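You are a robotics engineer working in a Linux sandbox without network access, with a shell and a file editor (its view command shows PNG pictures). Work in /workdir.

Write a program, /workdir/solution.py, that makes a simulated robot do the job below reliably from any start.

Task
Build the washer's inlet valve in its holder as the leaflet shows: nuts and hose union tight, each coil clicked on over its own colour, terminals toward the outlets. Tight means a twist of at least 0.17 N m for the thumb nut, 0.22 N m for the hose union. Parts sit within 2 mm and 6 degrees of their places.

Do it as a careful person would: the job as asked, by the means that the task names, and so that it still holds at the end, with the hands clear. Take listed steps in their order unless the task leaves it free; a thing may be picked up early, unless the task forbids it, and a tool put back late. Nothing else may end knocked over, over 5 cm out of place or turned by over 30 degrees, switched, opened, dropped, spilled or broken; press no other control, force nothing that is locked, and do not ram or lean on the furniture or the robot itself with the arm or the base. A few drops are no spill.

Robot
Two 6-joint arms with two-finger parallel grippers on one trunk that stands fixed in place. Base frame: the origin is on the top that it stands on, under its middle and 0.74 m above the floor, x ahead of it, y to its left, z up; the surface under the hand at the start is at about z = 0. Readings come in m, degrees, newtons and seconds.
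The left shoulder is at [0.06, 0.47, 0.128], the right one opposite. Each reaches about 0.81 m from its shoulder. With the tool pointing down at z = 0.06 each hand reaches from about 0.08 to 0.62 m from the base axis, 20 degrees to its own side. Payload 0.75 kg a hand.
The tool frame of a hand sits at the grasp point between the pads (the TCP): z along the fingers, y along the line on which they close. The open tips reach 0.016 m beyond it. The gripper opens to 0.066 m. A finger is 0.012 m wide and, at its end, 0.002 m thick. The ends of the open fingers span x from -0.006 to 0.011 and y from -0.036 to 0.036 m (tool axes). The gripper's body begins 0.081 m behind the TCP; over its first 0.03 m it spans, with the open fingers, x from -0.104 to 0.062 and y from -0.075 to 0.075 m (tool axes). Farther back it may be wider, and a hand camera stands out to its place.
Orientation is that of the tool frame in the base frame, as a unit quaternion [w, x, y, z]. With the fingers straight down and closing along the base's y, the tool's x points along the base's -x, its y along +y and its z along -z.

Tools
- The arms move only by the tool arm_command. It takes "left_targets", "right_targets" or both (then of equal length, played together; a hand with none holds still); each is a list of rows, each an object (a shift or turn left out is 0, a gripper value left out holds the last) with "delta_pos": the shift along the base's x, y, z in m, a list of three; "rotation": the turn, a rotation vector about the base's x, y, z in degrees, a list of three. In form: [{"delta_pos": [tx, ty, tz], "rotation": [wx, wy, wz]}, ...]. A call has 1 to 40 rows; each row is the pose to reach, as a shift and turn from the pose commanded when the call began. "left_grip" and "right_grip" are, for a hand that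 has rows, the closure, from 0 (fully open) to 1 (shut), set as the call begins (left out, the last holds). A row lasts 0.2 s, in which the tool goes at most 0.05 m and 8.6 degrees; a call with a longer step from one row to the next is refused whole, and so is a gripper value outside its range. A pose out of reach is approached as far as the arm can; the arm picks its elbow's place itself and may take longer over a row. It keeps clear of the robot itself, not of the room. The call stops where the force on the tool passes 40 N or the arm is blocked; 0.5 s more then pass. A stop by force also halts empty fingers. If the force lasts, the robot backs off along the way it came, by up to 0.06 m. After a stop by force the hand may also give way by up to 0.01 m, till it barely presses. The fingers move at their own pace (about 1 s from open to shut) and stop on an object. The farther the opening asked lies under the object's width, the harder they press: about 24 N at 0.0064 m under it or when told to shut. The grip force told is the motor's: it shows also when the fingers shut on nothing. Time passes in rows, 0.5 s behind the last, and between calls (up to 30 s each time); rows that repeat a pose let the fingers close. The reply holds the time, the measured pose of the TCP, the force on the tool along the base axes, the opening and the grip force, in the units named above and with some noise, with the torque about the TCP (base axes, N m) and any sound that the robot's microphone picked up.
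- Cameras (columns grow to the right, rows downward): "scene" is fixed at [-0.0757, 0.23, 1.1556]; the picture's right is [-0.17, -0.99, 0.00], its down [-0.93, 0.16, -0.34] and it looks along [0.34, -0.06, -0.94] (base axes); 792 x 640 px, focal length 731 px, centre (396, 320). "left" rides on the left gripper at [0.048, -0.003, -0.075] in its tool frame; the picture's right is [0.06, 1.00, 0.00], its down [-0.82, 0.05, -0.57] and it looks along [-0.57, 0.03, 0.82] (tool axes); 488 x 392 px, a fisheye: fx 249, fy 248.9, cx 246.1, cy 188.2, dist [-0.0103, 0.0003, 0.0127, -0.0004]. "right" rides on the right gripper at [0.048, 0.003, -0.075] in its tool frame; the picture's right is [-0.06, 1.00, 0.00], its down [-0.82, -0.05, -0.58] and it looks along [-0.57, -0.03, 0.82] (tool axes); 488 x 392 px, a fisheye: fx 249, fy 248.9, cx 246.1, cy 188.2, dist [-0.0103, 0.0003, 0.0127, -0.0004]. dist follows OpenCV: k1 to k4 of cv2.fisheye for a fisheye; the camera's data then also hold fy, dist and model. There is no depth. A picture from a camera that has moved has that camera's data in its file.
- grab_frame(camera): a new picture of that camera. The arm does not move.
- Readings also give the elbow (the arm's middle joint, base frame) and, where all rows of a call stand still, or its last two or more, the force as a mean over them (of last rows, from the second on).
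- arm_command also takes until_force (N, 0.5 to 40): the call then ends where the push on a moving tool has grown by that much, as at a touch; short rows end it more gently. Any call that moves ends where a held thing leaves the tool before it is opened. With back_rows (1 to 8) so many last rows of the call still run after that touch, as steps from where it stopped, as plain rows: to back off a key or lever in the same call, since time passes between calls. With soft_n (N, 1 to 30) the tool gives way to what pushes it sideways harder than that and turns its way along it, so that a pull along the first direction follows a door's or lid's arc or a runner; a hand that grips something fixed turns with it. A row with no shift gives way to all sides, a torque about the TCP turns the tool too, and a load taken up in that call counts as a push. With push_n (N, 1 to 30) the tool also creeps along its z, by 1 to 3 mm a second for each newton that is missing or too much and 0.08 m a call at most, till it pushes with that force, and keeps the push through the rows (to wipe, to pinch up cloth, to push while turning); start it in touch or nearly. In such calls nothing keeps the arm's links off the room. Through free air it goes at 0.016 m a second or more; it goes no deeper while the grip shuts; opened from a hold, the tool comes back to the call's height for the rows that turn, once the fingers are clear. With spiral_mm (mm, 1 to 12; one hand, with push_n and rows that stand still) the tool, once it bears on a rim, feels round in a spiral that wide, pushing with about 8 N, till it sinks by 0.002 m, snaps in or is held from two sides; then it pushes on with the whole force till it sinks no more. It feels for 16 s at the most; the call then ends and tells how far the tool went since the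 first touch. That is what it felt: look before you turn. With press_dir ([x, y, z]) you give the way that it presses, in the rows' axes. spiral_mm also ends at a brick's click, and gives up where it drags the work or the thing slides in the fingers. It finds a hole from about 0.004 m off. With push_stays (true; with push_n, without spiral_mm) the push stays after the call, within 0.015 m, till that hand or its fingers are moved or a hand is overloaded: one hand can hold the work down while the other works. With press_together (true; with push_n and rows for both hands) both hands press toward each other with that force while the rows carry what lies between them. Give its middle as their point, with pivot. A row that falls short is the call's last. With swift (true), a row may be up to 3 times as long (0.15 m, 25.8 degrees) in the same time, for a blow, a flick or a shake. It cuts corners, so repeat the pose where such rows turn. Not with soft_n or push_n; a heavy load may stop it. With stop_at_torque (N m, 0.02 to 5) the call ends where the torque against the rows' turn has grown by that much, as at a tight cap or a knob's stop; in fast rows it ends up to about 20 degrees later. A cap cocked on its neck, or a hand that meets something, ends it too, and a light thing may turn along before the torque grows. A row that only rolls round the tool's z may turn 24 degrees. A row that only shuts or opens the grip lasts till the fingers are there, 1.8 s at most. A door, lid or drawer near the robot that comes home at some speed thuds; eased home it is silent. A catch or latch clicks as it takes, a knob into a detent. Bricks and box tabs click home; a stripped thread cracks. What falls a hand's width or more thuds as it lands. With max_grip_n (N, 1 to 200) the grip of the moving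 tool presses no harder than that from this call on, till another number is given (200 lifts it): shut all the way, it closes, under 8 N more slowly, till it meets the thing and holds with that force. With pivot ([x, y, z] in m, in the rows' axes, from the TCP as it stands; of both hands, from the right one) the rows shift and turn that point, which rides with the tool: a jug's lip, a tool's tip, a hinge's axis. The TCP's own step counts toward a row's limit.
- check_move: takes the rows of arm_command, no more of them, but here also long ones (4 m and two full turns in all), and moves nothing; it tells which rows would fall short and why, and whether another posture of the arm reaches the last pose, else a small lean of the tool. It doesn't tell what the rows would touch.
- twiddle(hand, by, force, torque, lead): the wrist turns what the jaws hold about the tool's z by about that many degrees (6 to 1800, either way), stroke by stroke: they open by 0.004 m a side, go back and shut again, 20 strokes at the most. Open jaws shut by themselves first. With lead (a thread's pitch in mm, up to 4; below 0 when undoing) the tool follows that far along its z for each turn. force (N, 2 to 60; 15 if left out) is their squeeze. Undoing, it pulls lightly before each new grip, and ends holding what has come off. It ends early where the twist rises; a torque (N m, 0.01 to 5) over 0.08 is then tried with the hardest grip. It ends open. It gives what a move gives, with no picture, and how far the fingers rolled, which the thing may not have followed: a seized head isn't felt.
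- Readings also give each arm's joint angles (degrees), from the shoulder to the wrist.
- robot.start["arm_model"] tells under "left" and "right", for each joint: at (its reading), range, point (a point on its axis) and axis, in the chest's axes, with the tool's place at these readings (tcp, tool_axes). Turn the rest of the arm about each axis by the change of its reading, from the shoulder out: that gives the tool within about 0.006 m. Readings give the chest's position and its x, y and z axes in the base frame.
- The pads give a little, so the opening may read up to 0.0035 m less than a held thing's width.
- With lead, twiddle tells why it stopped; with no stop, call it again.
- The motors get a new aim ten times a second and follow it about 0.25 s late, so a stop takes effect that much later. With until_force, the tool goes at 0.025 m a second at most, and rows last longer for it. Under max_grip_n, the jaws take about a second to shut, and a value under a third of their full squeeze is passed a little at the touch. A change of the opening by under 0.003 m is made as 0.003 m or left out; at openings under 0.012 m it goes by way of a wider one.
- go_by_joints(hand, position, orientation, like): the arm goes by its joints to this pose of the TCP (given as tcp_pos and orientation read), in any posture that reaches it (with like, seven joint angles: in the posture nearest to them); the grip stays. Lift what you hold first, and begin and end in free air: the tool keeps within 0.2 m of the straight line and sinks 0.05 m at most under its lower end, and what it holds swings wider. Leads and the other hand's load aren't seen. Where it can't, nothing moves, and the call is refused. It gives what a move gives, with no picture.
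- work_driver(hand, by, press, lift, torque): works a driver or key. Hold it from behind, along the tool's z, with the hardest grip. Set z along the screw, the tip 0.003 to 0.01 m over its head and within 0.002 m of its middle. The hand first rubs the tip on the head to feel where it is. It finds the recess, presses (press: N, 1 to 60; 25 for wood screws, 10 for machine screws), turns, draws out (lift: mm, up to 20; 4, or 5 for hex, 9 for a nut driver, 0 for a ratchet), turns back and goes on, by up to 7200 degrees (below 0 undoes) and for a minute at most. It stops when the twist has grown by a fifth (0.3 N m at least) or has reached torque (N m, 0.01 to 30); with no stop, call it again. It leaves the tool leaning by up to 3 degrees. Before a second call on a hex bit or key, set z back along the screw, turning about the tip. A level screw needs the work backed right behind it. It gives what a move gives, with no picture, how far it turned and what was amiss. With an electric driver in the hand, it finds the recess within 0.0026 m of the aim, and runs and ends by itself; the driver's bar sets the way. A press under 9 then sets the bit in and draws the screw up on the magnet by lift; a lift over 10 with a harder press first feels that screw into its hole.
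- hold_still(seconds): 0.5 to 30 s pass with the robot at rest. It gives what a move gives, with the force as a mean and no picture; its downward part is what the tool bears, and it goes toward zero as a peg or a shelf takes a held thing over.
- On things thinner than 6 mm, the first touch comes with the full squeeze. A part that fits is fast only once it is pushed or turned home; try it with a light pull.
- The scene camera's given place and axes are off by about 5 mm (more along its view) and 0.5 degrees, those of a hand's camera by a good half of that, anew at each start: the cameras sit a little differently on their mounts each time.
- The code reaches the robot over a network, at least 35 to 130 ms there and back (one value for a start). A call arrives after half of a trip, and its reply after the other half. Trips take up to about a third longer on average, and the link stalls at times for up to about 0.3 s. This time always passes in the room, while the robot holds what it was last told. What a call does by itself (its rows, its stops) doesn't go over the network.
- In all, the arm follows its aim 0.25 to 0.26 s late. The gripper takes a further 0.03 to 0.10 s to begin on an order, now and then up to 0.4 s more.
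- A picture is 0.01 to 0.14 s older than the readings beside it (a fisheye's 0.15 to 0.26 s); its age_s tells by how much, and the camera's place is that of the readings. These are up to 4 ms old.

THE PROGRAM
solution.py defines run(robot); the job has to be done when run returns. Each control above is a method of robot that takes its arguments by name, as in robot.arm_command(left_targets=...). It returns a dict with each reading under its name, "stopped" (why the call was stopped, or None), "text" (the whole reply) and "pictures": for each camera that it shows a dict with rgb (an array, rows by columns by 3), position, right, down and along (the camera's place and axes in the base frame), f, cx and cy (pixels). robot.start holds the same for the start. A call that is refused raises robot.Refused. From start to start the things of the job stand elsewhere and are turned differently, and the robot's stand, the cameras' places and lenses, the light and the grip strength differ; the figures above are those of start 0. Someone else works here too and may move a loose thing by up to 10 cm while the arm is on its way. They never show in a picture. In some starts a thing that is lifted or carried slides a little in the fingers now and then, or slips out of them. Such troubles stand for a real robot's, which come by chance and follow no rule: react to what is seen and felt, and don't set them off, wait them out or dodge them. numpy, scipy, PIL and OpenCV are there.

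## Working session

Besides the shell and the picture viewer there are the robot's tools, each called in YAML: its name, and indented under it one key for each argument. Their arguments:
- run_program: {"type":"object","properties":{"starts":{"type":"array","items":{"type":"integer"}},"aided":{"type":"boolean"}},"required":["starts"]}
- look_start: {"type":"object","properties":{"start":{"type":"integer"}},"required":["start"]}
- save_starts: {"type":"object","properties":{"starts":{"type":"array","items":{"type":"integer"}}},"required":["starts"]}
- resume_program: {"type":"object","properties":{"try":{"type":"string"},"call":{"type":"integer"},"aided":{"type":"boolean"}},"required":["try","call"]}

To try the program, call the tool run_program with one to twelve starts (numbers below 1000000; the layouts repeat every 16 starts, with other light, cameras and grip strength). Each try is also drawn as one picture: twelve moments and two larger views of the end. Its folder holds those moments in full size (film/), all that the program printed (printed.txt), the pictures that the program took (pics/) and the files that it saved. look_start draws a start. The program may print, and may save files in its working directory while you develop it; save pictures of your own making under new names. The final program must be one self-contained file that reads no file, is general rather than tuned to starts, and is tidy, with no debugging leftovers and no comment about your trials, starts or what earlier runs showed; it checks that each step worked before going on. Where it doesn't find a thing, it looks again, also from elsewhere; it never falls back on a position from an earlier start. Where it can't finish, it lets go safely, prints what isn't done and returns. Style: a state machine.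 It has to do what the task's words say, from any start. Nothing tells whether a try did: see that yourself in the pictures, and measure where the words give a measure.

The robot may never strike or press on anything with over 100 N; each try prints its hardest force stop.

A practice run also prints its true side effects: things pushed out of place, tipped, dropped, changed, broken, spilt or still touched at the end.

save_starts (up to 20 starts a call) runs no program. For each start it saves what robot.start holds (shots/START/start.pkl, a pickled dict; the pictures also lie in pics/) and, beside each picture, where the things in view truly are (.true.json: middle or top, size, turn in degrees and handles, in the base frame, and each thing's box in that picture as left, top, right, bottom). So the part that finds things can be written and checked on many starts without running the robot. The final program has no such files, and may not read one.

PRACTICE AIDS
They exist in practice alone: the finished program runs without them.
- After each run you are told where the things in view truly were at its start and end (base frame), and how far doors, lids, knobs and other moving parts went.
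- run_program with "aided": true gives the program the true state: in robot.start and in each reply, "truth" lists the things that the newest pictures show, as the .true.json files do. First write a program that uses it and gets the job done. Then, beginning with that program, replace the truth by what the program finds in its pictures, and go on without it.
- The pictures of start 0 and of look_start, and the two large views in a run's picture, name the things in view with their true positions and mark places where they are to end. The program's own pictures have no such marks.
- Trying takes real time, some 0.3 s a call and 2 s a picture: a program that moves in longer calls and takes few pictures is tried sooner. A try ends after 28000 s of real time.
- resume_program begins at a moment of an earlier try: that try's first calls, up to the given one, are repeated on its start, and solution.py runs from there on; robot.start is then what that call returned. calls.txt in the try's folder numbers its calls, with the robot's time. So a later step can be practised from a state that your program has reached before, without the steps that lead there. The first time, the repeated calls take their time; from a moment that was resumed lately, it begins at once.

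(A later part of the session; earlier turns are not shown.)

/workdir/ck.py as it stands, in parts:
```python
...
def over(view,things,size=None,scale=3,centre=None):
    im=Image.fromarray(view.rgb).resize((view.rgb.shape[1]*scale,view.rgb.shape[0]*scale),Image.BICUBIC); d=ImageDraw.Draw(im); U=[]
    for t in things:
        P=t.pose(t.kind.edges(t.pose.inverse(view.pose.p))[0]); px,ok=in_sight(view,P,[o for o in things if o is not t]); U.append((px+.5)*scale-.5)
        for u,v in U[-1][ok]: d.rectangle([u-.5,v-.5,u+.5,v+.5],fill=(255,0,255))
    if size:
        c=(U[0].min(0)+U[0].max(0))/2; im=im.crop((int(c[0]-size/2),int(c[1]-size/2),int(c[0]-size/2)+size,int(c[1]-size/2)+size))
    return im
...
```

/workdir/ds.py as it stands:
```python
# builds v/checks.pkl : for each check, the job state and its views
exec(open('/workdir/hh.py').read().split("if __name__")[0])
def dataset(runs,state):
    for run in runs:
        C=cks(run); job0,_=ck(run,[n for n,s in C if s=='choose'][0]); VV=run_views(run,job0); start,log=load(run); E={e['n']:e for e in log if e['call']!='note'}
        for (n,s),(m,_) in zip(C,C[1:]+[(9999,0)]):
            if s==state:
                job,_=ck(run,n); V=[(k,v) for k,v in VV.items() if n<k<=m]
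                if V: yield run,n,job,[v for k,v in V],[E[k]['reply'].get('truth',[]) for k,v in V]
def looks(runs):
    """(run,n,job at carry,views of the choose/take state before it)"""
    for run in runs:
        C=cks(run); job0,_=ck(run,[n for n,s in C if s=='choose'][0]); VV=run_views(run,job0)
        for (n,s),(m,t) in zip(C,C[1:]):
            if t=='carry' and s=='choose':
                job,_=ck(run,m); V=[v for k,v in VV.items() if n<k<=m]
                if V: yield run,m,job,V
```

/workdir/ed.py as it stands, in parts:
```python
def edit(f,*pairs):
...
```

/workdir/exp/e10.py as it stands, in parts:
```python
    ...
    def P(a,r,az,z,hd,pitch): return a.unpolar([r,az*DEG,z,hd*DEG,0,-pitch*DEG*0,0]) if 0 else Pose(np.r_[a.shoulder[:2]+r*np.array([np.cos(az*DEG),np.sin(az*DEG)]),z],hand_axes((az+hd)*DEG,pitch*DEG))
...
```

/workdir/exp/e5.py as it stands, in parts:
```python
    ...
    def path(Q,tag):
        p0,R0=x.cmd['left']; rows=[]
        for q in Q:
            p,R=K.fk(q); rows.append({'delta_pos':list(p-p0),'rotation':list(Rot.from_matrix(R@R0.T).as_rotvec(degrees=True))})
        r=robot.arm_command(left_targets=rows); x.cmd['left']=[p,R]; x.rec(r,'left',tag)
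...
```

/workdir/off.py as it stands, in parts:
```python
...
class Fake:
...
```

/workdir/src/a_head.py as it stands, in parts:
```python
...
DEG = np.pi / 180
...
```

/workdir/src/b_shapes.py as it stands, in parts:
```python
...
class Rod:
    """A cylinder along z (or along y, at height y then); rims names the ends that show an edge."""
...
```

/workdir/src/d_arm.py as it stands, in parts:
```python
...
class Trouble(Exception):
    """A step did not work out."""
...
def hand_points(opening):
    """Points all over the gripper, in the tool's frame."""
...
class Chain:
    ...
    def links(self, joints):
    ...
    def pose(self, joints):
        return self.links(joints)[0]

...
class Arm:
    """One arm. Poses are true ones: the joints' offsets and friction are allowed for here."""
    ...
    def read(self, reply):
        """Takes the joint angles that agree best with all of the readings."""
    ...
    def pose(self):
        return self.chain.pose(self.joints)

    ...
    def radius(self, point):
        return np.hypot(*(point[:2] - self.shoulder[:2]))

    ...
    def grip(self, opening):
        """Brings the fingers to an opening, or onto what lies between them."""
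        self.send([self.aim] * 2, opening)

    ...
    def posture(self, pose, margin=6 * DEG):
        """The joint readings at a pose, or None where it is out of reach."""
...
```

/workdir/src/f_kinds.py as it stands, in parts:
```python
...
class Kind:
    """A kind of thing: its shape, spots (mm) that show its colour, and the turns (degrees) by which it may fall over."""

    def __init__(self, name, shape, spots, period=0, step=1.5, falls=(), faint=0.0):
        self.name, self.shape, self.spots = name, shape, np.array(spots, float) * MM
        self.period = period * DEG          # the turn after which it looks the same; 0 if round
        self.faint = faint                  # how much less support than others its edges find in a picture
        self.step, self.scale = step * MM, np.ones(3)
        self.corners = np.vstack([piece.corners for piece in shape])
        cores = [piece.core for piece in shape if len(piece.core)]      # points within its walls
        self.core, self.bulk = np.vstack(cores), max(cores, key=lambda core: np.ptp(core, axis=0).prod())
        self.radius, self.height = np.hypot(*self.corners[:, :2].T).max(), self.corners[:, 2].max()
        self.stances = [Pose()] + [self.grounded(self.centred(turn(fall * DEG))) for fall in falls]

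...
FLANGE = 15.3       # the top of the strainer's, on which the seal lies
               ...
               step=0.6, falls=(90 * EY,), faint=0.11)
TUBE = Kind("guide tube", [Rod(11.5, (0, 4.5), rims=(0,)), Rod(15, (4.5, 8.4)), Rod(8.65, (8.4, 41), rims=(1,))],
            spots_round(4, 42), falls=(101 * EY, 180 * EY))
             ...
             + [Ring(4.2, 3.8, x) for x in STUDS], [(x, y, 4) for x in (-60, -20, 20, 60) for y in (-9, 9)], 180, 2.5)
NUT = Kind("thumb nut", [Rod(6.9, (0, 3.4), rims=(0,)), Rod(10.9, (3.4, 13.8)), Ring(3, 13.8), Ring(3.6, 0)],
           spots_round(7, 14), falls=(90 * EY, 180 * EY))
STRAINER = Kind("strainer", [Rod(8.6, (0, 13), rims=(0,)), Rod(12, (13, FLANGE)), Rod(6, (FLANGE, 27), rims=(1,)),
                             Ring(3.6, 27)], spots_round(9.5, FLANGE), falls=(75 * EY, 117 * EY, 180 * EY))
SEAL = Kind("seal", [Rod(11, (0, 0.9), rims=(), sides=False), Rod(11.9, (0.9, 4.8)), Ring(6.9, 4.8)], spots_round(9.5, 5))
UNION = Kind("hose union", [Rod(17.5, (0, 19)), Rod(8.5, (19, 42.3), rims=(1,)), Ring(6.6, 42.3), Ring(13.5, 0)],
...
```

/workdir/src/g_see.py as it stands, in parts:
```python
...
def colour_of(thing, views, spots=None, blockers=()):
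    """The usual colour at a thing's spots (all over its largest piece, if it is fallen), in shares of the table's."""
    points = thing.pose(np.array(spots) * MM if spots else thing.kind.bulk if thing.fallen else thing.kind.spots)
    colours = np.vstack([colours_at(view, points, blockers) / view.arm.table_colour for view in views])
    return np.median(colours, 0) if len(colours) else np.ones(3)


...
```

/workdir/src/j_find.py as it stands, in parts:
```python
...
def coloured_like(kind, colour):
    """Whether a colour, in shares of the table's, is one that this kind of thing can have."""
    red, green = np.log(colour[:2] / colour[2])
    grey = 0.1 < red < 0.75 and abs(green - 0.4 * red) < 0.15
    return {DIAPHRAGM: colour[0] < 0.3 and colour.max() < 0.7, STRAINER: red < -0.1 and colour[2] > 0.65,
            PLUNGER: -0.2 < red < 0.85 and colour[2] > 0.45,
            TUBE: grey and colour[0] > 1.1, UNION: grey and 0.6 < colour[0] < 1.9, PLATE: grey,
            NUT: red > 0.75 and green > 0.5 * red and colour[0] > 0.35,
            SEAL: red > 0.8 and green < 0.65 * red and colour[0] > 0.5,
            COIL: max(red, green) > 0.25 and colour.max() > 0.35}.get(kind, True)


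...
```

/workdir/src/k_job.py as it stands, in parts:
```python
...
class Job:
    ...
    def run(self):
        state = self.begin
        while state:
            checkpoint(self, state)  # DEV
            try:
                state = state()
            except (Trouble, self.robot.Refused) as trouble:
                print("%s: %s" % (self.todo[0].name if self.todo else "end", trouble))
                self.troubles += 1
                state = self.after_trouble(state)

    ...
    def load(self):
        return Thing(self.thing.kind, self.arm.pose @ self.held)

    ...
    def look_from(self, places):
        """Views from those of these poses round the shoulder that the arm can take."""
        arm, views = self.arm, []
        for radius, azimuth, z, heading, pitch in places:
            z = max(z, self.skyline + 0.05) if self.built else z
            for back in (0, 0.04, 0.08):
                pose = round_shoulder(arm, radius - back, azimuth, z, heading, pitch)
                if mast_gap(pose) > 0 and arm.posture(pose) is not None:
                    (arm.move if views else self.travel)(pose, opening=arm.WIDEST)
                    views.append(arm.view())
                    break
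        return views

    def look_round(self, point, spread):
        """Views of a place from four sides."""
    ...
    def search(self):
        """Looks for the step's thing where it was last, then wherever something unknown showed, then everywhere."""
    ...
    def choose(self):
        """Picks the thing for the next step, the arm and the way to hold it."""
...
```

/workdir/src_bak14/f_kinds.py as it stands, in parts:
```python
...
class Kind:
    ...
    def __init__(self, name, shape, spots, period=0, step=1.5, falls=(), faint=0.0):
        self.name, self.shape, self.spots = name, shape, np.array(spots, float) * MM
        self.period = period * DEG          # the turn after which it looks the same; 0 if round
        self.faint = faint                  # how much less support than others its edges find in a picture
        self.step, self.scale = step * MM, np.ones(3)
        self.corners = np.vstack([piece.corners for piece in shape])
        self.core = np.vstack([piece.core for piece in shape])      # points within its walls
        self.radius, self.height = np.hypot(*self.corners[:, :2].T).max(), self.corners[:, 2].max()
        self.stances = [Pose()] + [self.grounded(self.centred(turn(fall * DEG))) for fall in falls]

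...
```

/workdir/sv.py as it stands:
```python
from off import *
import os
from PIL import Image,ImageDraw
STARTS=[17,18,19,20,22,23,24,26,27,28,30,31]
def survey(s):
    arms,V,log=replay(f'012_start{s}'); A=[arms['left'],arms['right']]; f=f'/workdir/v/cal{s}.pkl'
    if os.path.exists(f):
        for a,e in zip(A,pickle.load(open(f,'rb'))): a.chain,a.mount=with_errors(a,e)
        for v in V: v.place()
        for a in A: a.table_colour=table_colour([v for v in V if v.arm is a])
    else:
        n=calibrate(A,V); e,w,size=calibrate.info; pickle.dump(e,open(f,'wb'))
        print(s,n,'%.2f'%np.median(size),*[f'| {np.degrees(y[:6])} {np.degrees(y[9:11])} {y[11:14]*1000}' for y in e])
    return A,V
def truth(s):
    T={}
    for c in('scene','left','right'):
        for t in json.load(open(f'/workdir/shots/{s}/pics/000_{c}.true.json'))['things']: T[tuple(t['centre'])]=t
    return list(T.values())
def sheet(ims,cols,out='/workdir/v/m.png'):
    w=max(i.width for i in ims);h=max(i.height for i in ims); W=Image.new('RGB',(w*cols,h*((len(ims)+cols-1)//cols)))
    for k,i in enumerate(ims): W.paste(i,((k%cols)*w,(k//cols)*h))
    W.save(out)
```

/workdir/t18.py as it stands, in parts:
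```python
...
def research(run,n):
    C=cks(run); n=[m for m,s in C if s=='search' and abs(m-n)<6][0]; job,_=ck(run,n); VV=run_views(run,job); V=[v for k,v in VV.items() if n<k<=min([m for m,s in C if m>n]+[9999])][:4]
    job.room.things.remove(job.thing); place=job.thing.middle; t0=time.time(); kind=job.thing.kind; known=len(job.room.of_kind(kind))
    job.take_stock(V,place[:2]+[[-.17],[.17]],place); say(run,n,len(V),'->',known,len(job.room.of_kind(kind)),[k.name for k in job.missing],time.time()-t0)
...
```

```bash
cd /workdir; cat show.py; cat sr.py; cat t29.py; cat t18.py; cat off.py
```

```text
# show.py run n1 n2 ... : pictures taken at (or just before) these call numbers
import sys,glob,pickle
from PIL import Image,ImageDraw
import numpy as np
d=pickle.load(open(glob.glob(f'/workdir/runs/{sys.argv[1]}*/log.pkl')[0],'rb'))
P=[(e['n'],list(e['reply']['pictures'].values())[0]['rgb']) for e in d['log'] if e['call']=='grab_frame']
args=sys.argv[2:]; crop=None
if args[0]=='c': crop=(144,40,344,240); args=args[1:]
if args[0]=='C': crop=(94,20,394,320); args=args[1:]
ns=[]
for a in args:
    if '-' in a: lo,hi=map(int,a.split('-')); ns+=[n for n,_ in P if lo<=n<=hi]
    else: ns.append(int(a))
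ims=[]
for n in ns:
    k,rgb=[p for p in P if p[0]<=n][-1]; im=Image.fromarray(rgb)
    if crop: im=im.crop(crop).resize((390,390),Image.BICUBIC)
    ImageDraw.Draw(im).text((3,3),str(k),fill='yellow'); ims.append(im)
cols=min(len(ims),5 if crop else 4); w=max(i.width for i in ims);h=max(i.height for i in ims); W=Image.new('RGB',(w*cols,h*((len(ims)+cols-1)//cols)))
for k,i in enumerate(ims): W.paste(i,((k%cols)*w,(k//cols)*h))
W.save('/workdir/v/m.png')
exec(open('/workdir/ds.py').read())
say=lambda *a:_print(*map(_fmt,a))
np.set_printoptions(precision=2,suppress=True,linewidth=200)
def searches():
    for run,n,job,D in _U(open('/workdir/v/searches.pkl','rb')).load():
        V=[]
        for side,d in D:
            v=object.__new__(View); v.__dict__.update(d); v.arm=job.arms[side=='right']; V.append(v)
        yield run,n,job,V[:-1],V[-1]
exec(open('/workdir/sr.py').read())
for run,n,job,V,L in searches():
    job.room.things.remove(job.thing); place=job.thing.middle; t0=time.time(); kind=job.thing.kind; known=len(job.room.of_kind(kind))
    job.take_stock(V,place[:2]+[[-.17],[.17]],place); say(run,n,len(V),'->',known,len(job.room.of_kind(kind)),[k.name for k in job.missing],time.time()-t0)
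exec(open('/workdir/ds.py').read())
say=lambda *a:_print(*map(_fmt,a))
np.set_printoptions(precision=2,suppress=True,linewidth=200)
# search at a checkpoint, offline: t18.py RUN:N
def research(run,n):
    C=cks(run); n=[m for m,s in C if s=='search' and abs(m-n)<6][0]; job,_=ck(run,n); VV=run_views(run,job); V=[v for k,v in VV.items() if n<k<=min([m for m,s in C if m>n]+[9999])][:4]
    job.room.things.remove(job.thing); place=job.thing.middle; t0=time.time(); kind=job.thing.kind; known=len(job.room.of_kind(kind))
    job.take_stock(V,place[:2]+[[-.17],[.17]],place); say(run,n,len(V),'->',known,len(job.room.of_kind(kind)),[k.name for k in job.missing],time.time()-t0)
for a in sys.argv[1:]: research(a.split(':')[0],int(a.split(':')[1]))
# offline helpers: replay logs with the src code
import sys,pickle,glob,time,json
for f in sorted(glob.glob('/workdir/src/[a-y]_*.py')): exec(compile(open(f).read(),f,'exec'))
np.set_printoptions(precision=2,suppress=True,linewidth=200)
class Fake:
    def __init__(s,start): s.start=start
def load(run):
    d=pickle.load(open(glob.glob(f'/workdir/runs/{run}*/log.pkl')[0],'rb')); return d['start'],d['log']
def replay(run):
    """arms and the list of (n, view, following notes)"""
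    start,log=load(run); r=Fake(start); arms={s:Arm(r,s) for s in('left','right')}; out=[]
    for e in log:
        if e['call']=='note':
            if out: out[-1].notes.append(e)
            continue
        rep=e['reply']
        if 'left_tcp_pos' in rep:
            for a in arms.values(): a.read(rep)
        if e['call']=='grab_frame' and e['args']['camera']!='scene':
            c=e['args']['camera']; v=View(rep['pictures'][c],arms.get(c)); v.n=e['n']; v.notes=[]; v.pic=rep['pictures'][c]; out.append(v)
    return arms,out,log
```

```bash
cd /workdir; python3 show.py 044_start80 418-432; cp v/m.png v/m1.png; python3 show.py 044_start81 212-226; cp v/m.png v/m2.png; python3 show.py 044_start79 496-547; cp v/m.png v/m3.png; cat ds.py
```

```text
# builds v/checks.pkl : for each check, the job state and its views
exec(open('/workdir/hh.py').read().split("if __name__")[0])
def dataset(runs,state):
    for run in runs:
        C=cks(run); job0,_=ck(run,[n for n,s in C if s=='choose'][0]); VV=run_views(run,job0); start,log=load(run); E={e['n']:e for e in log if e['call']!='note'}
        for (n,s),(m,_) in zip(C,C[1:]+[(9999,0)]):
            if s==state:
                job,_=ck(run,n); V=[(k,v) for k,v in VV.items() if n<k<=m]
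                if V: yield run,n,job,[v for k,v in V],[E[k]['reply'].get('truth',[]) for k,v in V]
def looks(runs):
    """(run,n,job at carry,views of the choose/take state before it)"""
    for run in runs:
        C=cks(run); job0,_=ck(run,[n for n,s in C if s=='choose'][0]); VV=run_views(run,job0)
        for (n,s),(m,t) in zip(C,C[1:]):
            if t=='carry' and s=='choose':
                job,_=ck(run,m); V=[v for k,v in VV.items() if n<k<=m]
                if V: yield run,m,job,V
```

View /workdir/v/m1.png

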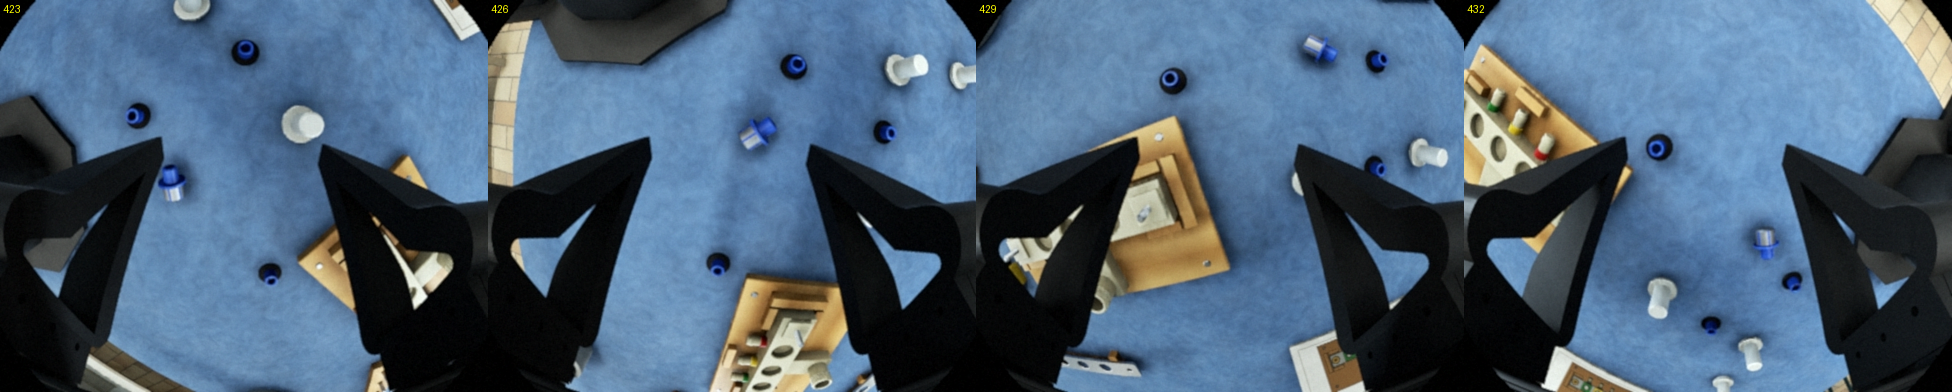

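View /workdir/v/m2.png

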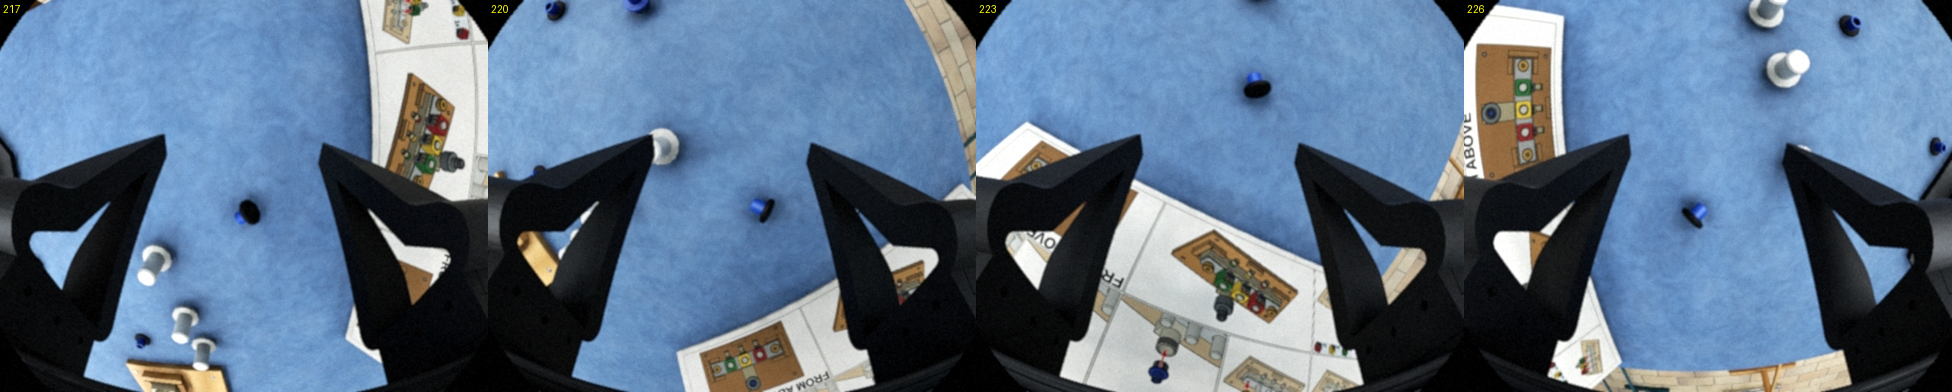

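View /workdir/v/m3.png

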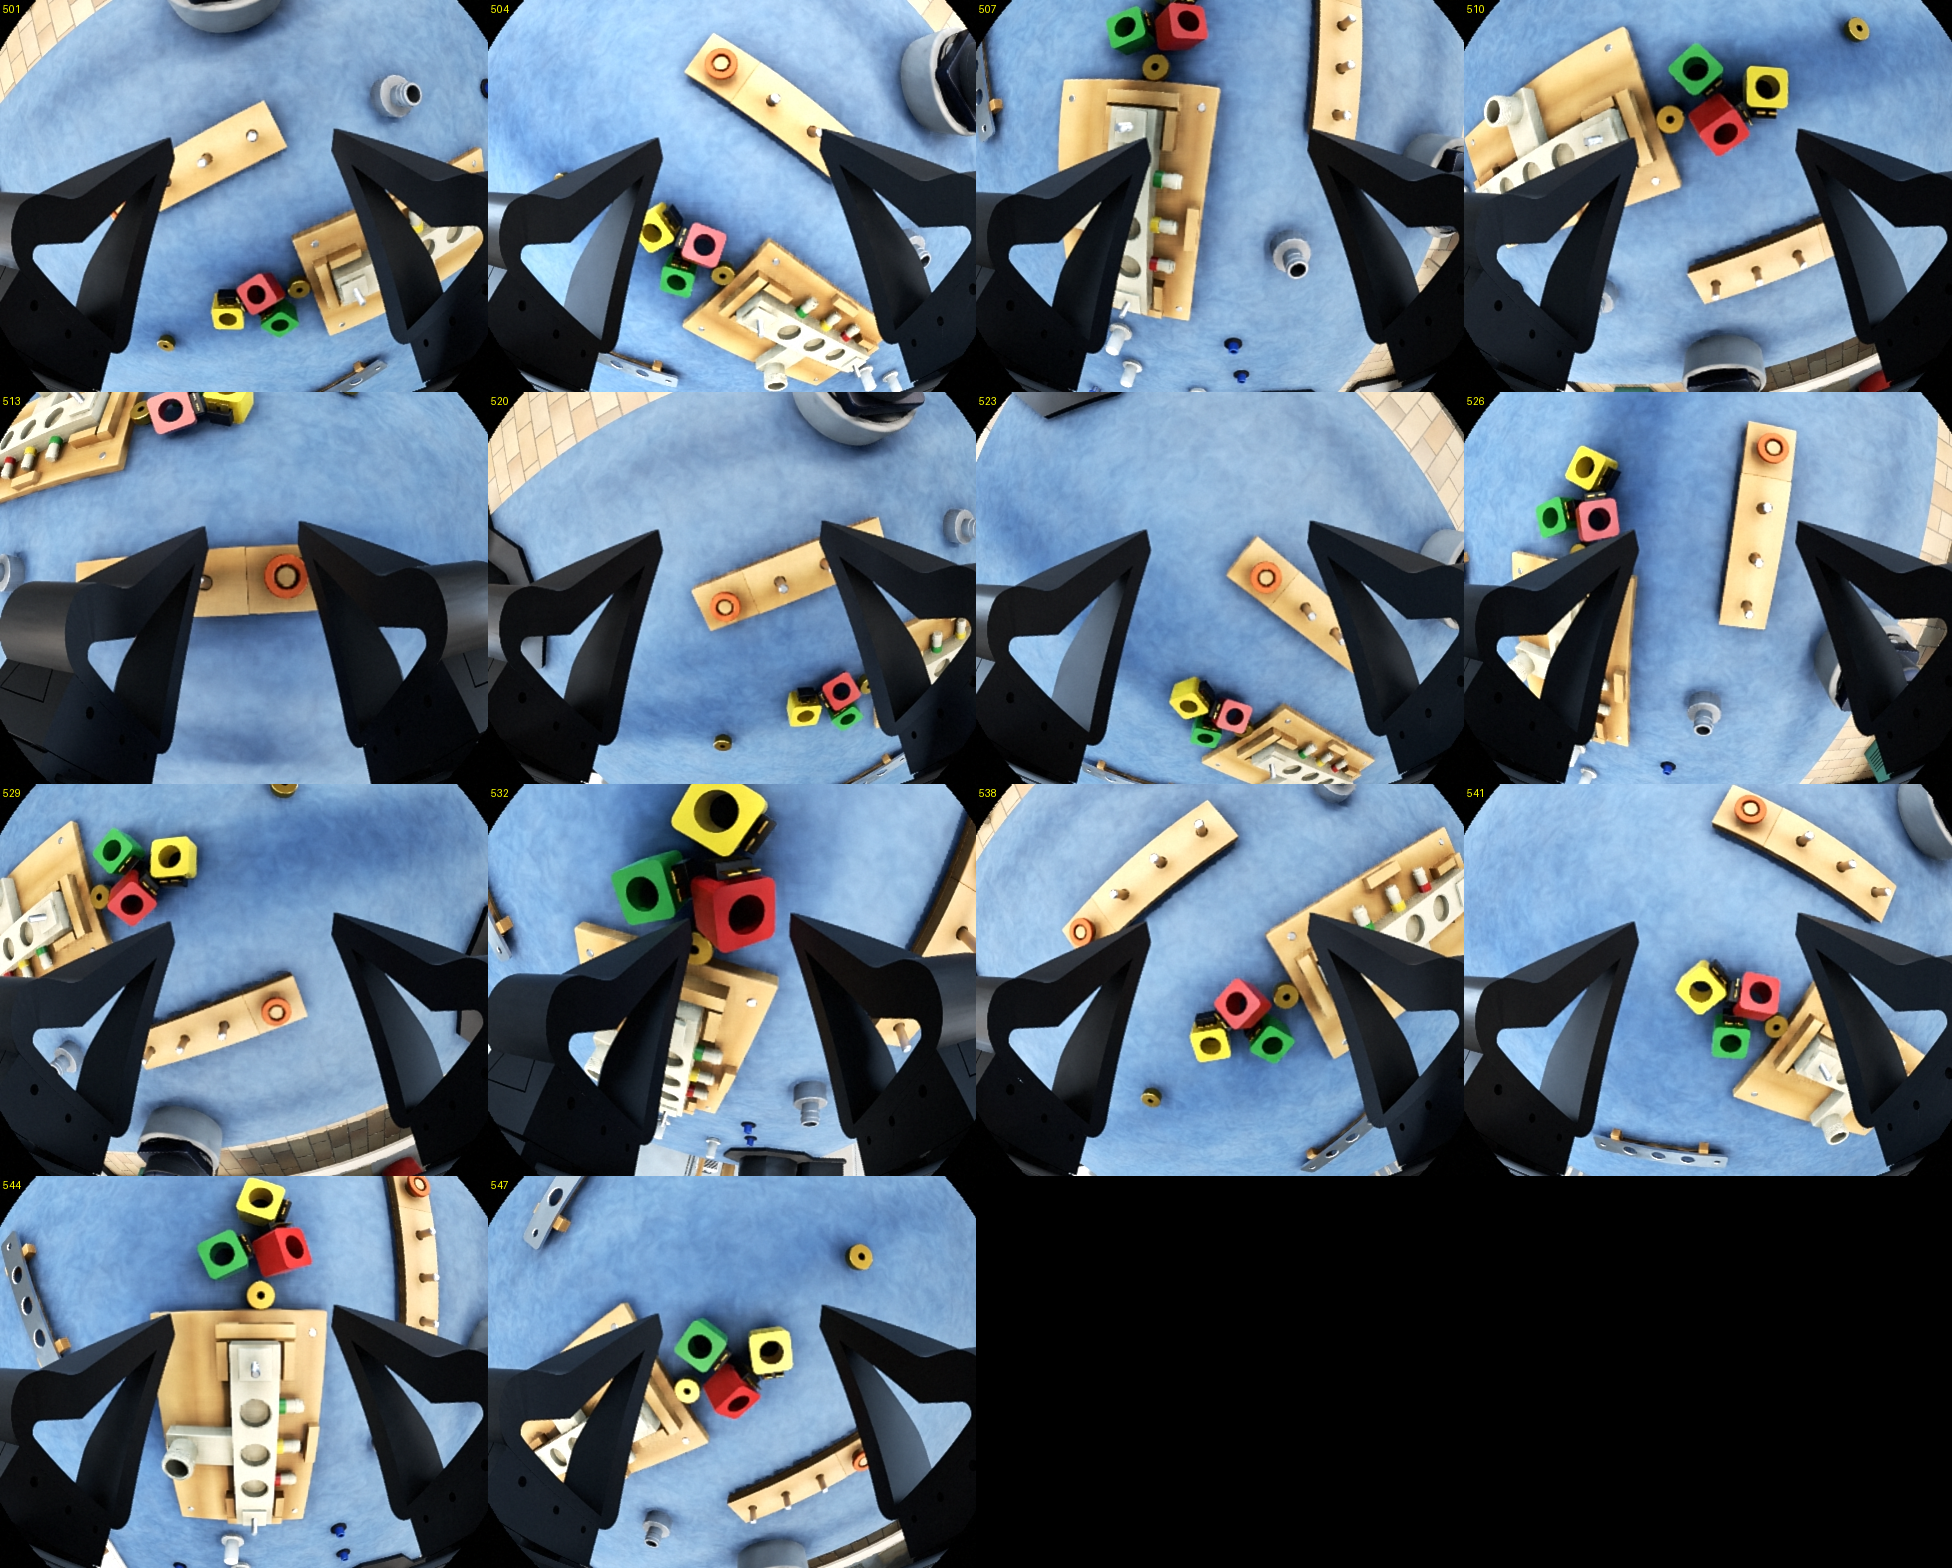

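```bash
cd /workdir; cat > t31.py <<'E'
exec(open('/workdir/ds.py').read())
start,log=load('044_start77')
for e in log:
    if e['call']!='note' and e['n'] in (394,410,426,549,548):
        r=e['reply']; print(e['n'],e['call'],len(e['args'].get('left_targets',[])),r['stopped']); print('   ',[l[:400] for l in r['text'].split('\n') if not l.startswith(('right','chest'))])
job,name=ck('044_start77',393); print(name)
E
python3 t31.py; ls runs/044_start77/ck39* ; grep -l "out of reach" runs/04*/say.txt; grep -h "out of reach" runs/04*/say.txt | wc -l
```

```text
394 arm_command 15 None
    ['time_s: 848.6', 'left_tcp_pos: [0.1878, 0.43, 0.0986]', 'left_orientation: [-0.328, -0.339, 0.875, -0.104]', 'left_wrist_force: [0.2, 0.5, 3.1]', 'left_torque: [-0.08, 0.18, -0.01]', 'left_opening: 0.0187', 'left_grasp_force: 0.0', 'left_joint angles: [-10.1, -12.2, 0.0, 139.8, 18.1, 89.2, 25.9]', 'left_elbow: [0.0549, 0.4689, 0.4339]', "left hand out of reach, approached as far as the arm can: row 10 (row 10: the arm would meet the robot's body; short by 0.023 m and 1.0 degrees)", "left joints allow a turn about the tool's z of: [200.0, -150.0]"]
410 arm_command 15 None
    ['time_s: 886.1', 'left_tcp_pos: [0.1883, 0.4303, 0.0991]', 'left_orientation: [-0.329, -0.345, 0.873, -0.107]', 'left_wrist_force: [1.5, -0.6, 3.6]', 'left_torque: [-0.08, 0.16, 0.03]', 'left_opening: 0.0185', 'left_grasp_force: 0.1', 'left_joint angles: [-10.6, -12.3, 0.0, 139.8, 18.3, 89.3, 26.0]', 'left_elbow: [0.0541, 0.4689, 0.4341]', "left hand out of reach, approached as far as the arm can: row 10 (row 10: the arm would meet the robot's body; short by 0.024 m and 1.0 degrees)", "left joints allow a turn about the tool's z of: [200.0, -150.0]"]
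426 arm_command 40 None
    ['time_s: 930.8', 'left_tcp_pos: [0.1879, 0.4288, 0.1026]', 'left_orientation: [0.156, 0.827, 0.323, -0.433]', 'left_wrist_force: [0.6, 0.5, 2.2]', 'left_torque: [-0.11, 0.1, 0.04]', 'left_opening: 0.0185', 'left_grasp_force: 0.1', 'left_joint angles: [-14.8, -2.3, 0.0, 137.4, 21.4, 96.2, -160.2]', 'left_elbow: [0.106, 0.482, 0.43]', "left hand out of reach, approached as far as the arm can: row 40 (row 40: the arm would meet the robot's body; short by 0.025 m and 1.0 degrees)", "left joints allow a turn about the tool's z of: [10.0, -330.0]"]
548 arm_command 0 None
    ['time_s: 1192.2', 'left_tcp_pos: [0.258, 0.3435, 0.2017]', 'left_orientation: [-0.004, 0.327, 0.944, 0.041]', 'left_wrist_force: [-0.5, -0.2, -0.3]', 'left_torque: [-0.03, -0.03, -0.02]', 'left_opening: 0.066', 'left_grasp_force: 0.1', 'left_joint angles: [36.3, -22.1, 0.0, 117.3, -4.4, 86.7, -1.6]', 'left_elbow: [0.0141, 0.504, 0.4278]']
549 arm_command 27 None
    ['time_s: 1197.3', 'left_tcp_pos: [0.1901, 0.4283, 0.0987]', 'left_orientation: [-0.331, -0.328, 0.88, -0.095]', 'left_wrist_force: [-0.2, 0.4, 3.8]', 'left_torque: [-0.01, 0.18, -0.07]', 'left_opening: 0.0192', 'left_grasp_force: 0.1', 'left_joint angles: [-8.6, -11.4, 0.0, 139.0, 17.7, 89.4, 26.1]', 'left_elbow: [0.0591, 0.4699, 0.4341]', "left hand out of reach, approached as far as the arm can: row 22 (row 22: the arm would meet the robot's body; short by 0.022 m and 1.0 degrees)", "left joints allow a turn about the tool's z of: [200.0, -150.0]"]
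choose
runs/044_start77/ck393_choose.pkl
runs/044_start77/ck394_recover.pkl
runs/044_start77/ck396_search.pkl
runs/040_start58/say.txt
runs/040_start59/say.txt
runs/041_start66/say.txt
runs/044_start77/say.txt
13
```

```bash
cd /workdir; cat > t31.py <<'E'
exec(open('/workdir/ds.py').read())
import re
for run in ('044_start77','040_start58','040_start59','041_start66'):
    start,log=load(run); r=Fake(start); A={s:Arm(r,s) for s in('left','right')}
    for e in log:
        if e['call']=='arm_command' and 'out of reach' in e['reply']['text']:
            rep=e['reply']; side='left' if 'left_targets' in e['args'] else 'right'; a=A[side]; a.read(rep)
            tool,pts,ax=a.told.links(a.joints); H=hand_points(a.opening); P=tool(H); d=np.hypot(*(P-a.shoulder)[:,:2].T); k=d.argmin()
            why=re.search(r'\(row.*?\)',rep['text'])[0][:90]
            print(run,e['n'],side,'r %.3f z %.3f'%(a.radius(tool.p),tool.p[2]),'near %.3f'%d[k],(H[k]*1000).round(),'z %.3f'%P[k,2],'wrist r %.3f z %.3f'%(a.radius(pts[4]),pts[4][2]),np.degrees(a.joints).round(),why)
E
python3 t31.py
```

```text
044_start77 394 left r 0.134 z 0.099 near 0.086 [ 62.  75. -81.] z 0.204 wrist r 0.232 z 0.251 [-10. -12. 140.  18.  89.  26.] (row 10: the arm would meet the robot's body; short by 0.023 m and 1.0 degrees)
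044_start77 410 left r 0.134 z 0.099 near 0.086 [ 62.  75. -81.] z 0.204 wrist r 0.232 z 0.251 [-11. -12. 140.  18.  89.  26.] (row 10: the arm would meet the robot's body; short by 0.024 m and 1.0 degrees)
044_start77 426 left r 0.134 z 0.103 near 0.086 [-104.  -75.  -81.] z 0.236 wrist r 0.259 z 0.218 [ -15.   -2.  137.   21.   96. -160.] (row 40: the arm would meet the robot's body; short by 0.025 m and 1.0 degrees)
044_start77 549 left r 0.137 z 0.099 near 0.091 [ 62.  75. -81.] z 0.204 wrist r 0.237 z 0.251 [ -9. -11. 139.  18.  89.  26.] (row 22: the arm would meet the robot's body; short by 0.022 m and 1.0 degrees)
  File "/workdir/t31.py", line 4, in <module>
    start,log=load(run); r=Fake(start); A={s:Arm(r,s) for s in('left','right')}
              ~~~~^^^^^
  File "<string>", line 8, in load
IndexError: list index out of range
```

```bash
cd /workdir; cat > t31.py <<'E'
exec(open('/workdir/ds.py').read())
say=lambda *a:0
job,name=ck('044_start77',393)
for k in range(7):
    t0=time.time(); job.choose(); r=job.route; a=r.arm; tool=r.start@r.hold; J=a.posture(tool); told=a.told.pose(J); H=hand_points(r.grip.wide)
    f=lambda T:np.hypot(*(T(H)-a.shoulder)[:,:2].T).min()
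    print(k,'cost %.1f'%r.cost,'lean %.0f'%(np.arccos(-tool.R[2,2])/DEG),'goal tilt %.0f'%(r.goal.tilt/DEG),'near true %.3f told %.3f'%(f(tool),f(told)),'r %.3f told %.3f'%(a.radius(tool.p),a.radius(told.p)),np.degrees(J).round(),'%.0fs'%(time.time()-t0),flush=True)
    job.room.mishaps.append(tool)
E
python3 t31.py
```

```text
0 cost 3.4 lean 40 goal tilt 3 near true 0.089 told 0.087 r 0.150 told 0.136 [-10.   2. 145.  20.  71.  18.] 1s
1 cost 6.4 lean 40 goal tilt 3 near true 0.089 told 0.087 r 0.150 told 0.136 [-10.   2. 145.  20.  71.  18.] 1s
2 cost 7.6 lean 54 goal tilt 3 near true 0.089 told 0.086 r 0.150 told 0.135 [ -15.   12.  140.   22.   80. -168.] 1s
3 cost 9.4 lean 40 goal tilt 3 near true 0.089 told 0.087 r 0.150 told 0.136 [-10.   2. 145.  20.  71.  18.] 1s
4 cost 10.6 lean 54 goal tilt 3 near true 0.089 told 0.086 r 0.150 told 0.135 [ -15.   12.  140.   22.   80. -168.] 1s
5 cost 12.4 lean 40 goal tilt 3 near true 0.089 told 0.087 r 0.150 told 0.136 [-10.   2. 145.  20.  71.  18.] 1s
6 cost 13.6 lean 54 goal tilt 3 near true 0.089 told 0.086 r 0.150 told 0.135 [ -15.   12.  140.   22.   80. -168.] 1s
```

```bash
cd /workdir; cp -r src src_bak15; cat ed.py; cat > /tmp/e1.py <<'E'
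import sys; sys.path.insert(0,'/workdir')
from ed import edit
edit('f_kinds.py',
('''    """A kind of thing: its shape, spots (mm) that show its colour, and the turns (degrees) by which it may fall over."""
''','''    """A kind of thing: its shape, the turns (degrees) by which it may fall over, and spots (mm) that show its colour
    from above. The first piece of its shape has that colour all round."""
'''),
('''        cores = [piece.core for piece in shape if len(piece.core)]      # points within its walls
        self.core, self.bulk = np.vstack(cores), max(cores, key=lambda core: np.ptp(core, axis=0).prod())
''','''        self.core = np.vstack([piece.core for piece in shape])      # points within its walls
'''),
('''[Rod(11.5, (0, 4.5), rims=(0,)), Rod(15, (4.5, 8.4)), Rod(8.65, (8.4, 41), rims=(1,))]''','''[Rod(8.65, (8.4, 41), rims=(1,)), Rod(15, (4.5, 8.4)), Rod(11.5, (0, 4.5), rims=(0,))]'''),
('''[Rod(6.9, (0, 3.4), rims=(0,)), Rod(10.9, (3.4, 13.8)), Ring''','''[Rod(10.9, (3.4, 13.8)), Rod(6.9, (0, 3.4), rims=(0,)), Ring'''),
('''[Rod(8.6, (0, 13), rims=(0,)), Rod(12, (13, FLANGE)), Rod(6, (FLANGE, 27), rims=(1,)),''','''[Rod(6, (FLANGE, 27), rims=(1,)), Rod(12, (13, FLANGE)), Rod(8.6, (0, 13), rims=(0,)),'''),
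('''[Rod(11, (0, 0.9), rims=(), sides=False), Rod(11.9, (0.9, 4.8)), Ring''','''[Rod(11.9, (0.9, 4.8)), Rod(11, (0, 0.9), rims=(), sides=False), Ring'''))
edit('g_see.py',
('(all over its largest piece, if it is fallen)','(all over its first piece, if it is fallen)'),
('thing.kind.bulk if','thing.kind.shape[0].core if'))
edit('j_find.py',('DIAPHRAGM: colour[0] < 0.3 and','DIAPHRAGM: colour[0] < 0.4 and'))
edit('k_job.py',
('''                    break
        return views
''','''                    break
        if not views:
            raise Trouble("the place cannot be looked at")
        return views
'''),
('except (Trouble, self.robot.Refused) as trouble','except (Trouble, self.robot.Refused, np.linalg.LinAlgError) as trouble'))
E
python3 /tmp/e1.py; diff -r src src_bak15 | head -60; nproc
```

```text
def edit(f,*pairs):
    s=open(f).read()
    for a,b in pairs:
        if isinstance(a,tuple):
            i=s.index(a[0]); j=s.index(a[1],i); s=s[:i]+b+s[j:]
        else:
            assert a in s,(f,a); s=s.replace(a,b)
    open(f,'w').write(s)
2Traceback (most recent call last):
  File "/tmp/e1.py", line 3, in <module>
    edit('f_kinds.py',
    ~~~~^^^^^^^^^^^^^^
    ('''    """A kind of thing: its shape, spots (mm) that show its colour, and the turns (degrees) by which it may fall over."""
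    ^^^^^^^^^^^^^^^^^^^^^^^^^^^^^^^^^^^^^^^^^^^^^^^^^^^^^^^^^^^^^^^^^^^^^^^^^^^^^^^^^^^^^^^^^^^^^^^^^^^^^^^^^^^^^^^^^^^^^^^^^^^^^
    ...<9 lines>...
    ('''[Rod(8.6, (0, 13), rims=(0,)), Rod(12, (13, FLANGE)), Rod(6, (FLANGE, 27), rims=(1,)),''','''[Rod(6, (FLANGE, 27), rims=(1,)), Rod(12, (13, FLANGE)), Rod(8.6, (0, 13), rims=(0,)),'''),
    ^^^^^^^^^^^^^^^^^^^^^^^^^^^^^^^^^^^^^^^^^^^^^^^^^^^^^^^^^^^^^^^^^^^^^^^^^^^^^^^^^^^^^^^^^^^^^^^^^^^^^^^^^^^^^^^^^^^^^^^^^^^^^^^^^^^^^^^^^^^^^^^^^^^^^^^^^^^^^^^^^^^^^^^^^^^^^^^^^^^^^^^^^^^^
    ('''[Rod(11, (0, 0.9), rims=(), sides=False), Rod(11.9, (0.9, 4.8)), Ring''','''[Rod(11.9, (0.9, 4.8)), Rod(11, (0, 0.9), rims=(), sides=False), Ring'''))
    ^^^^^^^^^^^^^^^^^^^^^^^^^^^^^^^^^^^^^^^^^^^^^^^^^^^^^^^^^^^^^^^^^^^^^^^^^^^^^^^^^^^^^^^^^^^^^^^^^^^^^^^^^^^^^^^^^^^^^^^^^^^^^^^^^^^^^^^^^^^^^^^^^^^^^^^^^^
  File "/workdir/ed.py", line 2, in edit
    s=open(f).read()
      ~~~~^^^
FileNotFoundError: [Errno 2] No such file or directory: 'f_kinds.py'
```

```bash
cd /workdir/src; python3 /tmp/e1.py; cd ..; rm -rf src/__pycache__; diff -r src src_bak15 | grep -c '^<'; cat > t32.py <<'E'
exec(open('/workdir/t18.py').read().split("for a in sys.argv")[0])
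for a in ('044_start80:419','044_start81:213','044_start77:368'):
    run,n=a.split(':'); C=cks(run); n=min([m for m,s in C if s=='search'],key=lambda m:abs(m-int(n))); research(run,n)
E
(timeout 550 python3 t32.py > v/t32.txt 2>&1 &) ; timeout 560 python3 t29.py > v/t29.txt 2>&1; cat v/t32.txt | cut -c1-170; grep -e '->' -e found -e forgot v/t29.txt | cut -c1-170
```

```text
13
   cand strainer [201.6 320.2   8.3] y44.9 s0.52 75.00 0.57 [0.49 0.65 1.16]
   cand strainer [201.7 319.8   8.1] y44.7 s0.54 75.75 0.54 [0.49 0.65 1.15]
found strainer [201.6 320.2   8.3] y44.9 s0.52
044_start80 420 4 -> 0 1 [] 13.64
   cand diaphragm [442.7 433.   11.1] y39.9 s0.58 115.49 0.58 [0.06 0.07 0.09]
   cand diaphragm [442.5 433.2  11.7] y40.0 s0.52 113.01 0.57 [0.06 0.08 0.09]
found diaphragm [442.7 433.   11.1] y39.9 s0.58
044_start81 214 4 -> 2 3 [] 3.97
   cand strainer [183.3 394.9   8.3] y60.0 s0.49 75.00 0.54 [0.36 0.54 0.98]
   cand strainer [185.5 393.    9.3] y44.6 s0.52 76.49 0.52 [0.24 0.34 0.56]
   cand strainer [184.7 394.4   8.3] y44.9 s0.47 75.00 0.52 [0.23 0.34 0.57]
   cand strainer [189.3 398.1   8.3] y143.3 s0.42 75.00 0.47 [0.82 0.86 0.95]
found strainer [183.3 394.9   8.3] y60.0 s0.49
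044_start77 369 4 -> 0 1 [] 10.38
found coil [202.4  23.1  15.1] y-144.2 s0.58
042_start66 1024 4 -> 2 3 [] 37.09
found coil [201.9  23.4  15.1] y-130.1 s0.60
042_start66 1047 4 -> 2 3 [] 40.32
found coil [ 401.6 -370.4    0. ] y-162.5 s0.82
042_start66 1087 4 -> 2 3 [] 14.80
found body [384.9 294.2   0.2] y-87.8 s0.73
043_start68 123 4 -> 0 1 [] 20.92
found thumb nut [ 380.1 -327.3    0.1] y0.0 s0.83
043_start68 720 4 -> 1 2 [] 3.36
found thumb nut [186.6  26.5  10.9] y178.4 s0.69
043_start69 547 4 -> 1 2 [] 7.56
found thumb nut [125.9 137.2  10.9] y99.4 s0.67
043_start69 580 4 -> 1 2 [] 7.29
found thumb nut [404.7 471.3  10.8] y133.3 s0.67
043_start69 724 4 -> 1 2 [] 3.24
found thumb nut [404.6 471.3  10.9] y133.7 s0.67
043_start69 742 4 -> 1 2 [] 3.14
043_start69 861 4 -> 1 1 ['thumb nut'] 8.37
found thumb nut [ 388.9 -209.     0.2] y0.0 s0.79
043_start70 651 4 -> 1 2 [] 5.85
found guide tube [179.4 293.7  -0. ] y-0.0 s0.72
043_start71 426 4 -> 2 3 [] 12.32
found thumb nut [ 340.5 -138.    13.8] y180.0 s0.65
043_start74 647 4 -> 1 2 [] 5.69
found thumb nut [ 426.7 -334.4   10.9] y-114.3 s0.66
043_start74 678 4 -> 1 2 [] 3.83
found thumb nut [ 427.2 -337.6   10.8] y-108.1 s0.62
043_start74 703 4 -> 1 2 [] 3.69
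found thumb nut [ 427.1 -337.4   10.8] y-111.1 s0.67
043_start74 728 4 -> 1 2 [] 4.37
found thumb nut [  29.3 -119.3    0.1] y-0.0 s0.76
043_start74 885 3 -> 1 2 [] 5.19
```

```bash
cd /workdir; awk -F/ '$1>=640 && $1<=900' runs/043_start74/say.txt | grep -v "stroke\|regrip\|tighten" | cut -c1-190 | head -70; (timeout 500 python3 rm.py 27 > v/rm27.txt 2>&1; cat v/rm27.txt)
```

```text
642/1124 gripped 1 0.0205 30.40 0.72 True [0.3 0.5 0.0 | 0.0 -0.0 0.0] [-0.2 0.0 -0.0 | 0.0 -1.3 -0.0]
644/1128 !! right thumb nut: it slipped out of the fingers
659/1155    cand thumb nut [ 340.5 -138.    13.8] y180.0 s0.65 179.99 0.70 [1.52 1.02 0.4 ]
659/1155    cand thumb nut [ 340.3 -138.1   14. ] y180.0 s0.67 176.54 0.67 [1.54 1.   0.41]
659/1155    cand thumb nut [ 340.6 -138.3   -0.1] y0.0 s0.55 0.0005965 0.60 [1.49 0.99 0.35]
659/1155 found thumb nut [ 340.5 -138.    13.8] y180.0 s0.65
659/1155 == right thumb nut right 1.19 relay r 0.43 0.39 lean 34.00 48.00 tilt 179.99 98.00
662/1172 look thumb nut [ 340.7 -137.6   13.8] y60.0 s0.59 [0.2 0.4 -0.0 | 0.0 -0.0 0.0]
662/1172 flipped 0.48
668/1179 gripped 2 0.0209 30.30 0.51 True [0.0 0.2 -0.0 | 0.0 -0.0 0.0] [-0.2 -0.0 0.5 | 0.0 -1.0 0.0]
672/1189 in hand 0.62 0.62 0.0209 [0.3 0.0 -0.4 | -0.0 2.2 -0.0] [0.3 0.0 -0.4 | -0.0 2.2 -0.0]
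675/1194 down [2.4 1.0 -0.1 | 0.9 -0.5 -0.2] [-1.3, -0.9, 4.1]
690/1225    cand thumb nut [ 440.  -329.5    9.4] y160.1 s0.43 84.69 0.43 [0.58 0.38 0.18]
690/1225    cand thumb nut [ 447.  -197.7   12.1] y-1.6 s0.43 99.42 0.43 [1.55 0.96 0.5 ]
690/1225 found thumb nut [ 440.  -329.5    9.4] y160.1 s0.43
690/1225 == right thumb nut right 1.72 relay r 0.41 0.39 lean 26.00 48.00 tilt 84.69 10.69
693/1238 look thumb nut [ 439.9 -335.9    9.4] y160.5 s0.37 [-0.1 -6.4 0.0 | 0.0 -0.0 0.7]
693/1238 flipped 0.37
700/1246 !! right thumb nut: the fingers did not get it
716/1281    cand thumb nut [ 447.2 -198.8   12.6] y-1.6 s0.48 97.00 0.48 [1.5  0.89 0.55]
716/1281    cand thumb nut [ 446.8 -197.9   15.8] y-1.7 s0.47 97.40 0.47 [1.5  0.9  0.54]
716/1281 found thumb nut [ 446.8 -197.9   15.8] y-1.7 s0.47
716/1281 == right thumb nut right 3.24 relay r 0.47 0.38 lean 7.38 20.00 tilt 97.40 90.02
719/1298 look thumb nut [ 447.9 -198.2   15.8] y-120.1 s0.57 [1.1 -0.2 -0.0 | 0.1 0.0 -1.6]
719/1298 flipped 0.54
725/1305 !! right thumb nut: the fingers did not get it
740/1336 leads [ 0.43 -0.33  0.01]
753/1367    cand thumb nut [ 446.5 -197.8   16. ] y-2.4 s0.46 98.02 0.46 [1.6  0.94 0.57]
753/1367    cand thumb nut [ 446.7 -199.7   13.3] y-7.8 s0.45 97.52 0.45 [1.6  0.93 0.58]
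753/1367 leads
860/1558 forgot seal [ 170.6 -267.6   21.9] y0.0 s0.31
860/1558    cand seal [ 168.9 -272.    21.8] y0.0 s0.66 0.003027 0.81 [2.03 0.91 0.4 ]
860/1558 found seal [ 168.9 -272.    21.8] y0.0 s0.66
860/1558    cand thumb nut [ 428.4 -338.1   10.5] y75.2 s0.58 89.87 0.58 [1.25 0.81 0.36]
860/1558    cand thumb nut [ 429.  -338.1   10.9] y-94.3 s0.51 90.00 0.56 [1.25 0.82 0.36]
860/1558    cand thumb nut [ 428.9 -328.8    2.2] y0.0 s0.49 2.97 0.49 [1.34 0.94 0.52]
860/1558 found thumb nut [ 428.4 -338.1   10.5] y75.2 s0.58
860/1558 == right thumb nut right 1.05 relay r 0.39 0.35 lean 34.00 48.00 tilt 89.87 7.87
864/1601 look thumb nut [ 427.4 -337.7   10.5] y73.1 s0.49 [-1.0 0.4 0.0 | 0.0 0.0 -4.7]
864/1601 flipped 0.46
873/1612 gripped 2 0.0203 30.00 0.46 True [-0.3 0.2 0.0 | -0.0 0.0 -0.3] [0.4 -0.0 -0.7 | 0.0 0.6 -0.0]
877/1622 in hand 0.52 0.52 0.0203 [0.1 0.0 -0.0 | -0.0 -0.3 0.0] [0.1 0.0 -0.0 | -0.0 -0.3 0.0]
882/1631 down [0.5 2.9 0.3 | 0.8 -0.8 0.1] [-1.7, -1.0, 9.2]
894/1657    cand thumb nut [  29.3 -119.3    0.1] y-0.0 s0.76 0.002469 0.81 [1.52 0.93 0.28]
894/1657    cand thumb nut [  29.7 -119.3    0.4] y-0.0 s0.78 2.07 0.78 [1.52 0.93 0.28]
894/1657    cand thumb nut [  32.3 -110.3    9.1] y-109.7 s0.42 87.98 0.42 [1.4  0.85 0.28]
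894/1657 found thumb nut [  29.3 -119.3    0.1] y-0.0 s0.76
894/1657 == right thumb nut right 1.37  r 0.35 0.49 lean 0.002469 0.10 tilt 0.002469 0.10
894/1657 PAST MAST [ 0.02  0.    0.    0.01  0.02  0.01  0.   -0.01 -0.01  0.01  0.03  0.03]
897/1672 look thumb nut [  29.3 -119.3   -0. ] y45.0 s0.74 [0.1 0.1 -0.1 | 0.0 -0.0 0.0]
897/1672 flipped 0.41
start 27 [] 41 s
  body l1.1(0); hragm l2.7(0)[6s]; hragm l2.7(0)[6s]; hragm l3.4(14); unger r0.7(0); unger r0.6(0)[3s]; unger r0.6(0)[3s];  tube l0.3(0)[3s];  tube l0.3(0)[3s];  tube l0.4(0); plate r1.4(0); b nut r1.4R(0); b nut l1.4(0); b nut r1.4(0); ainer l1.1(0); seal r2.2(0); union r0.4(0); coil r0.7(0); coil r2.4(0); coil r2.3(0)
```

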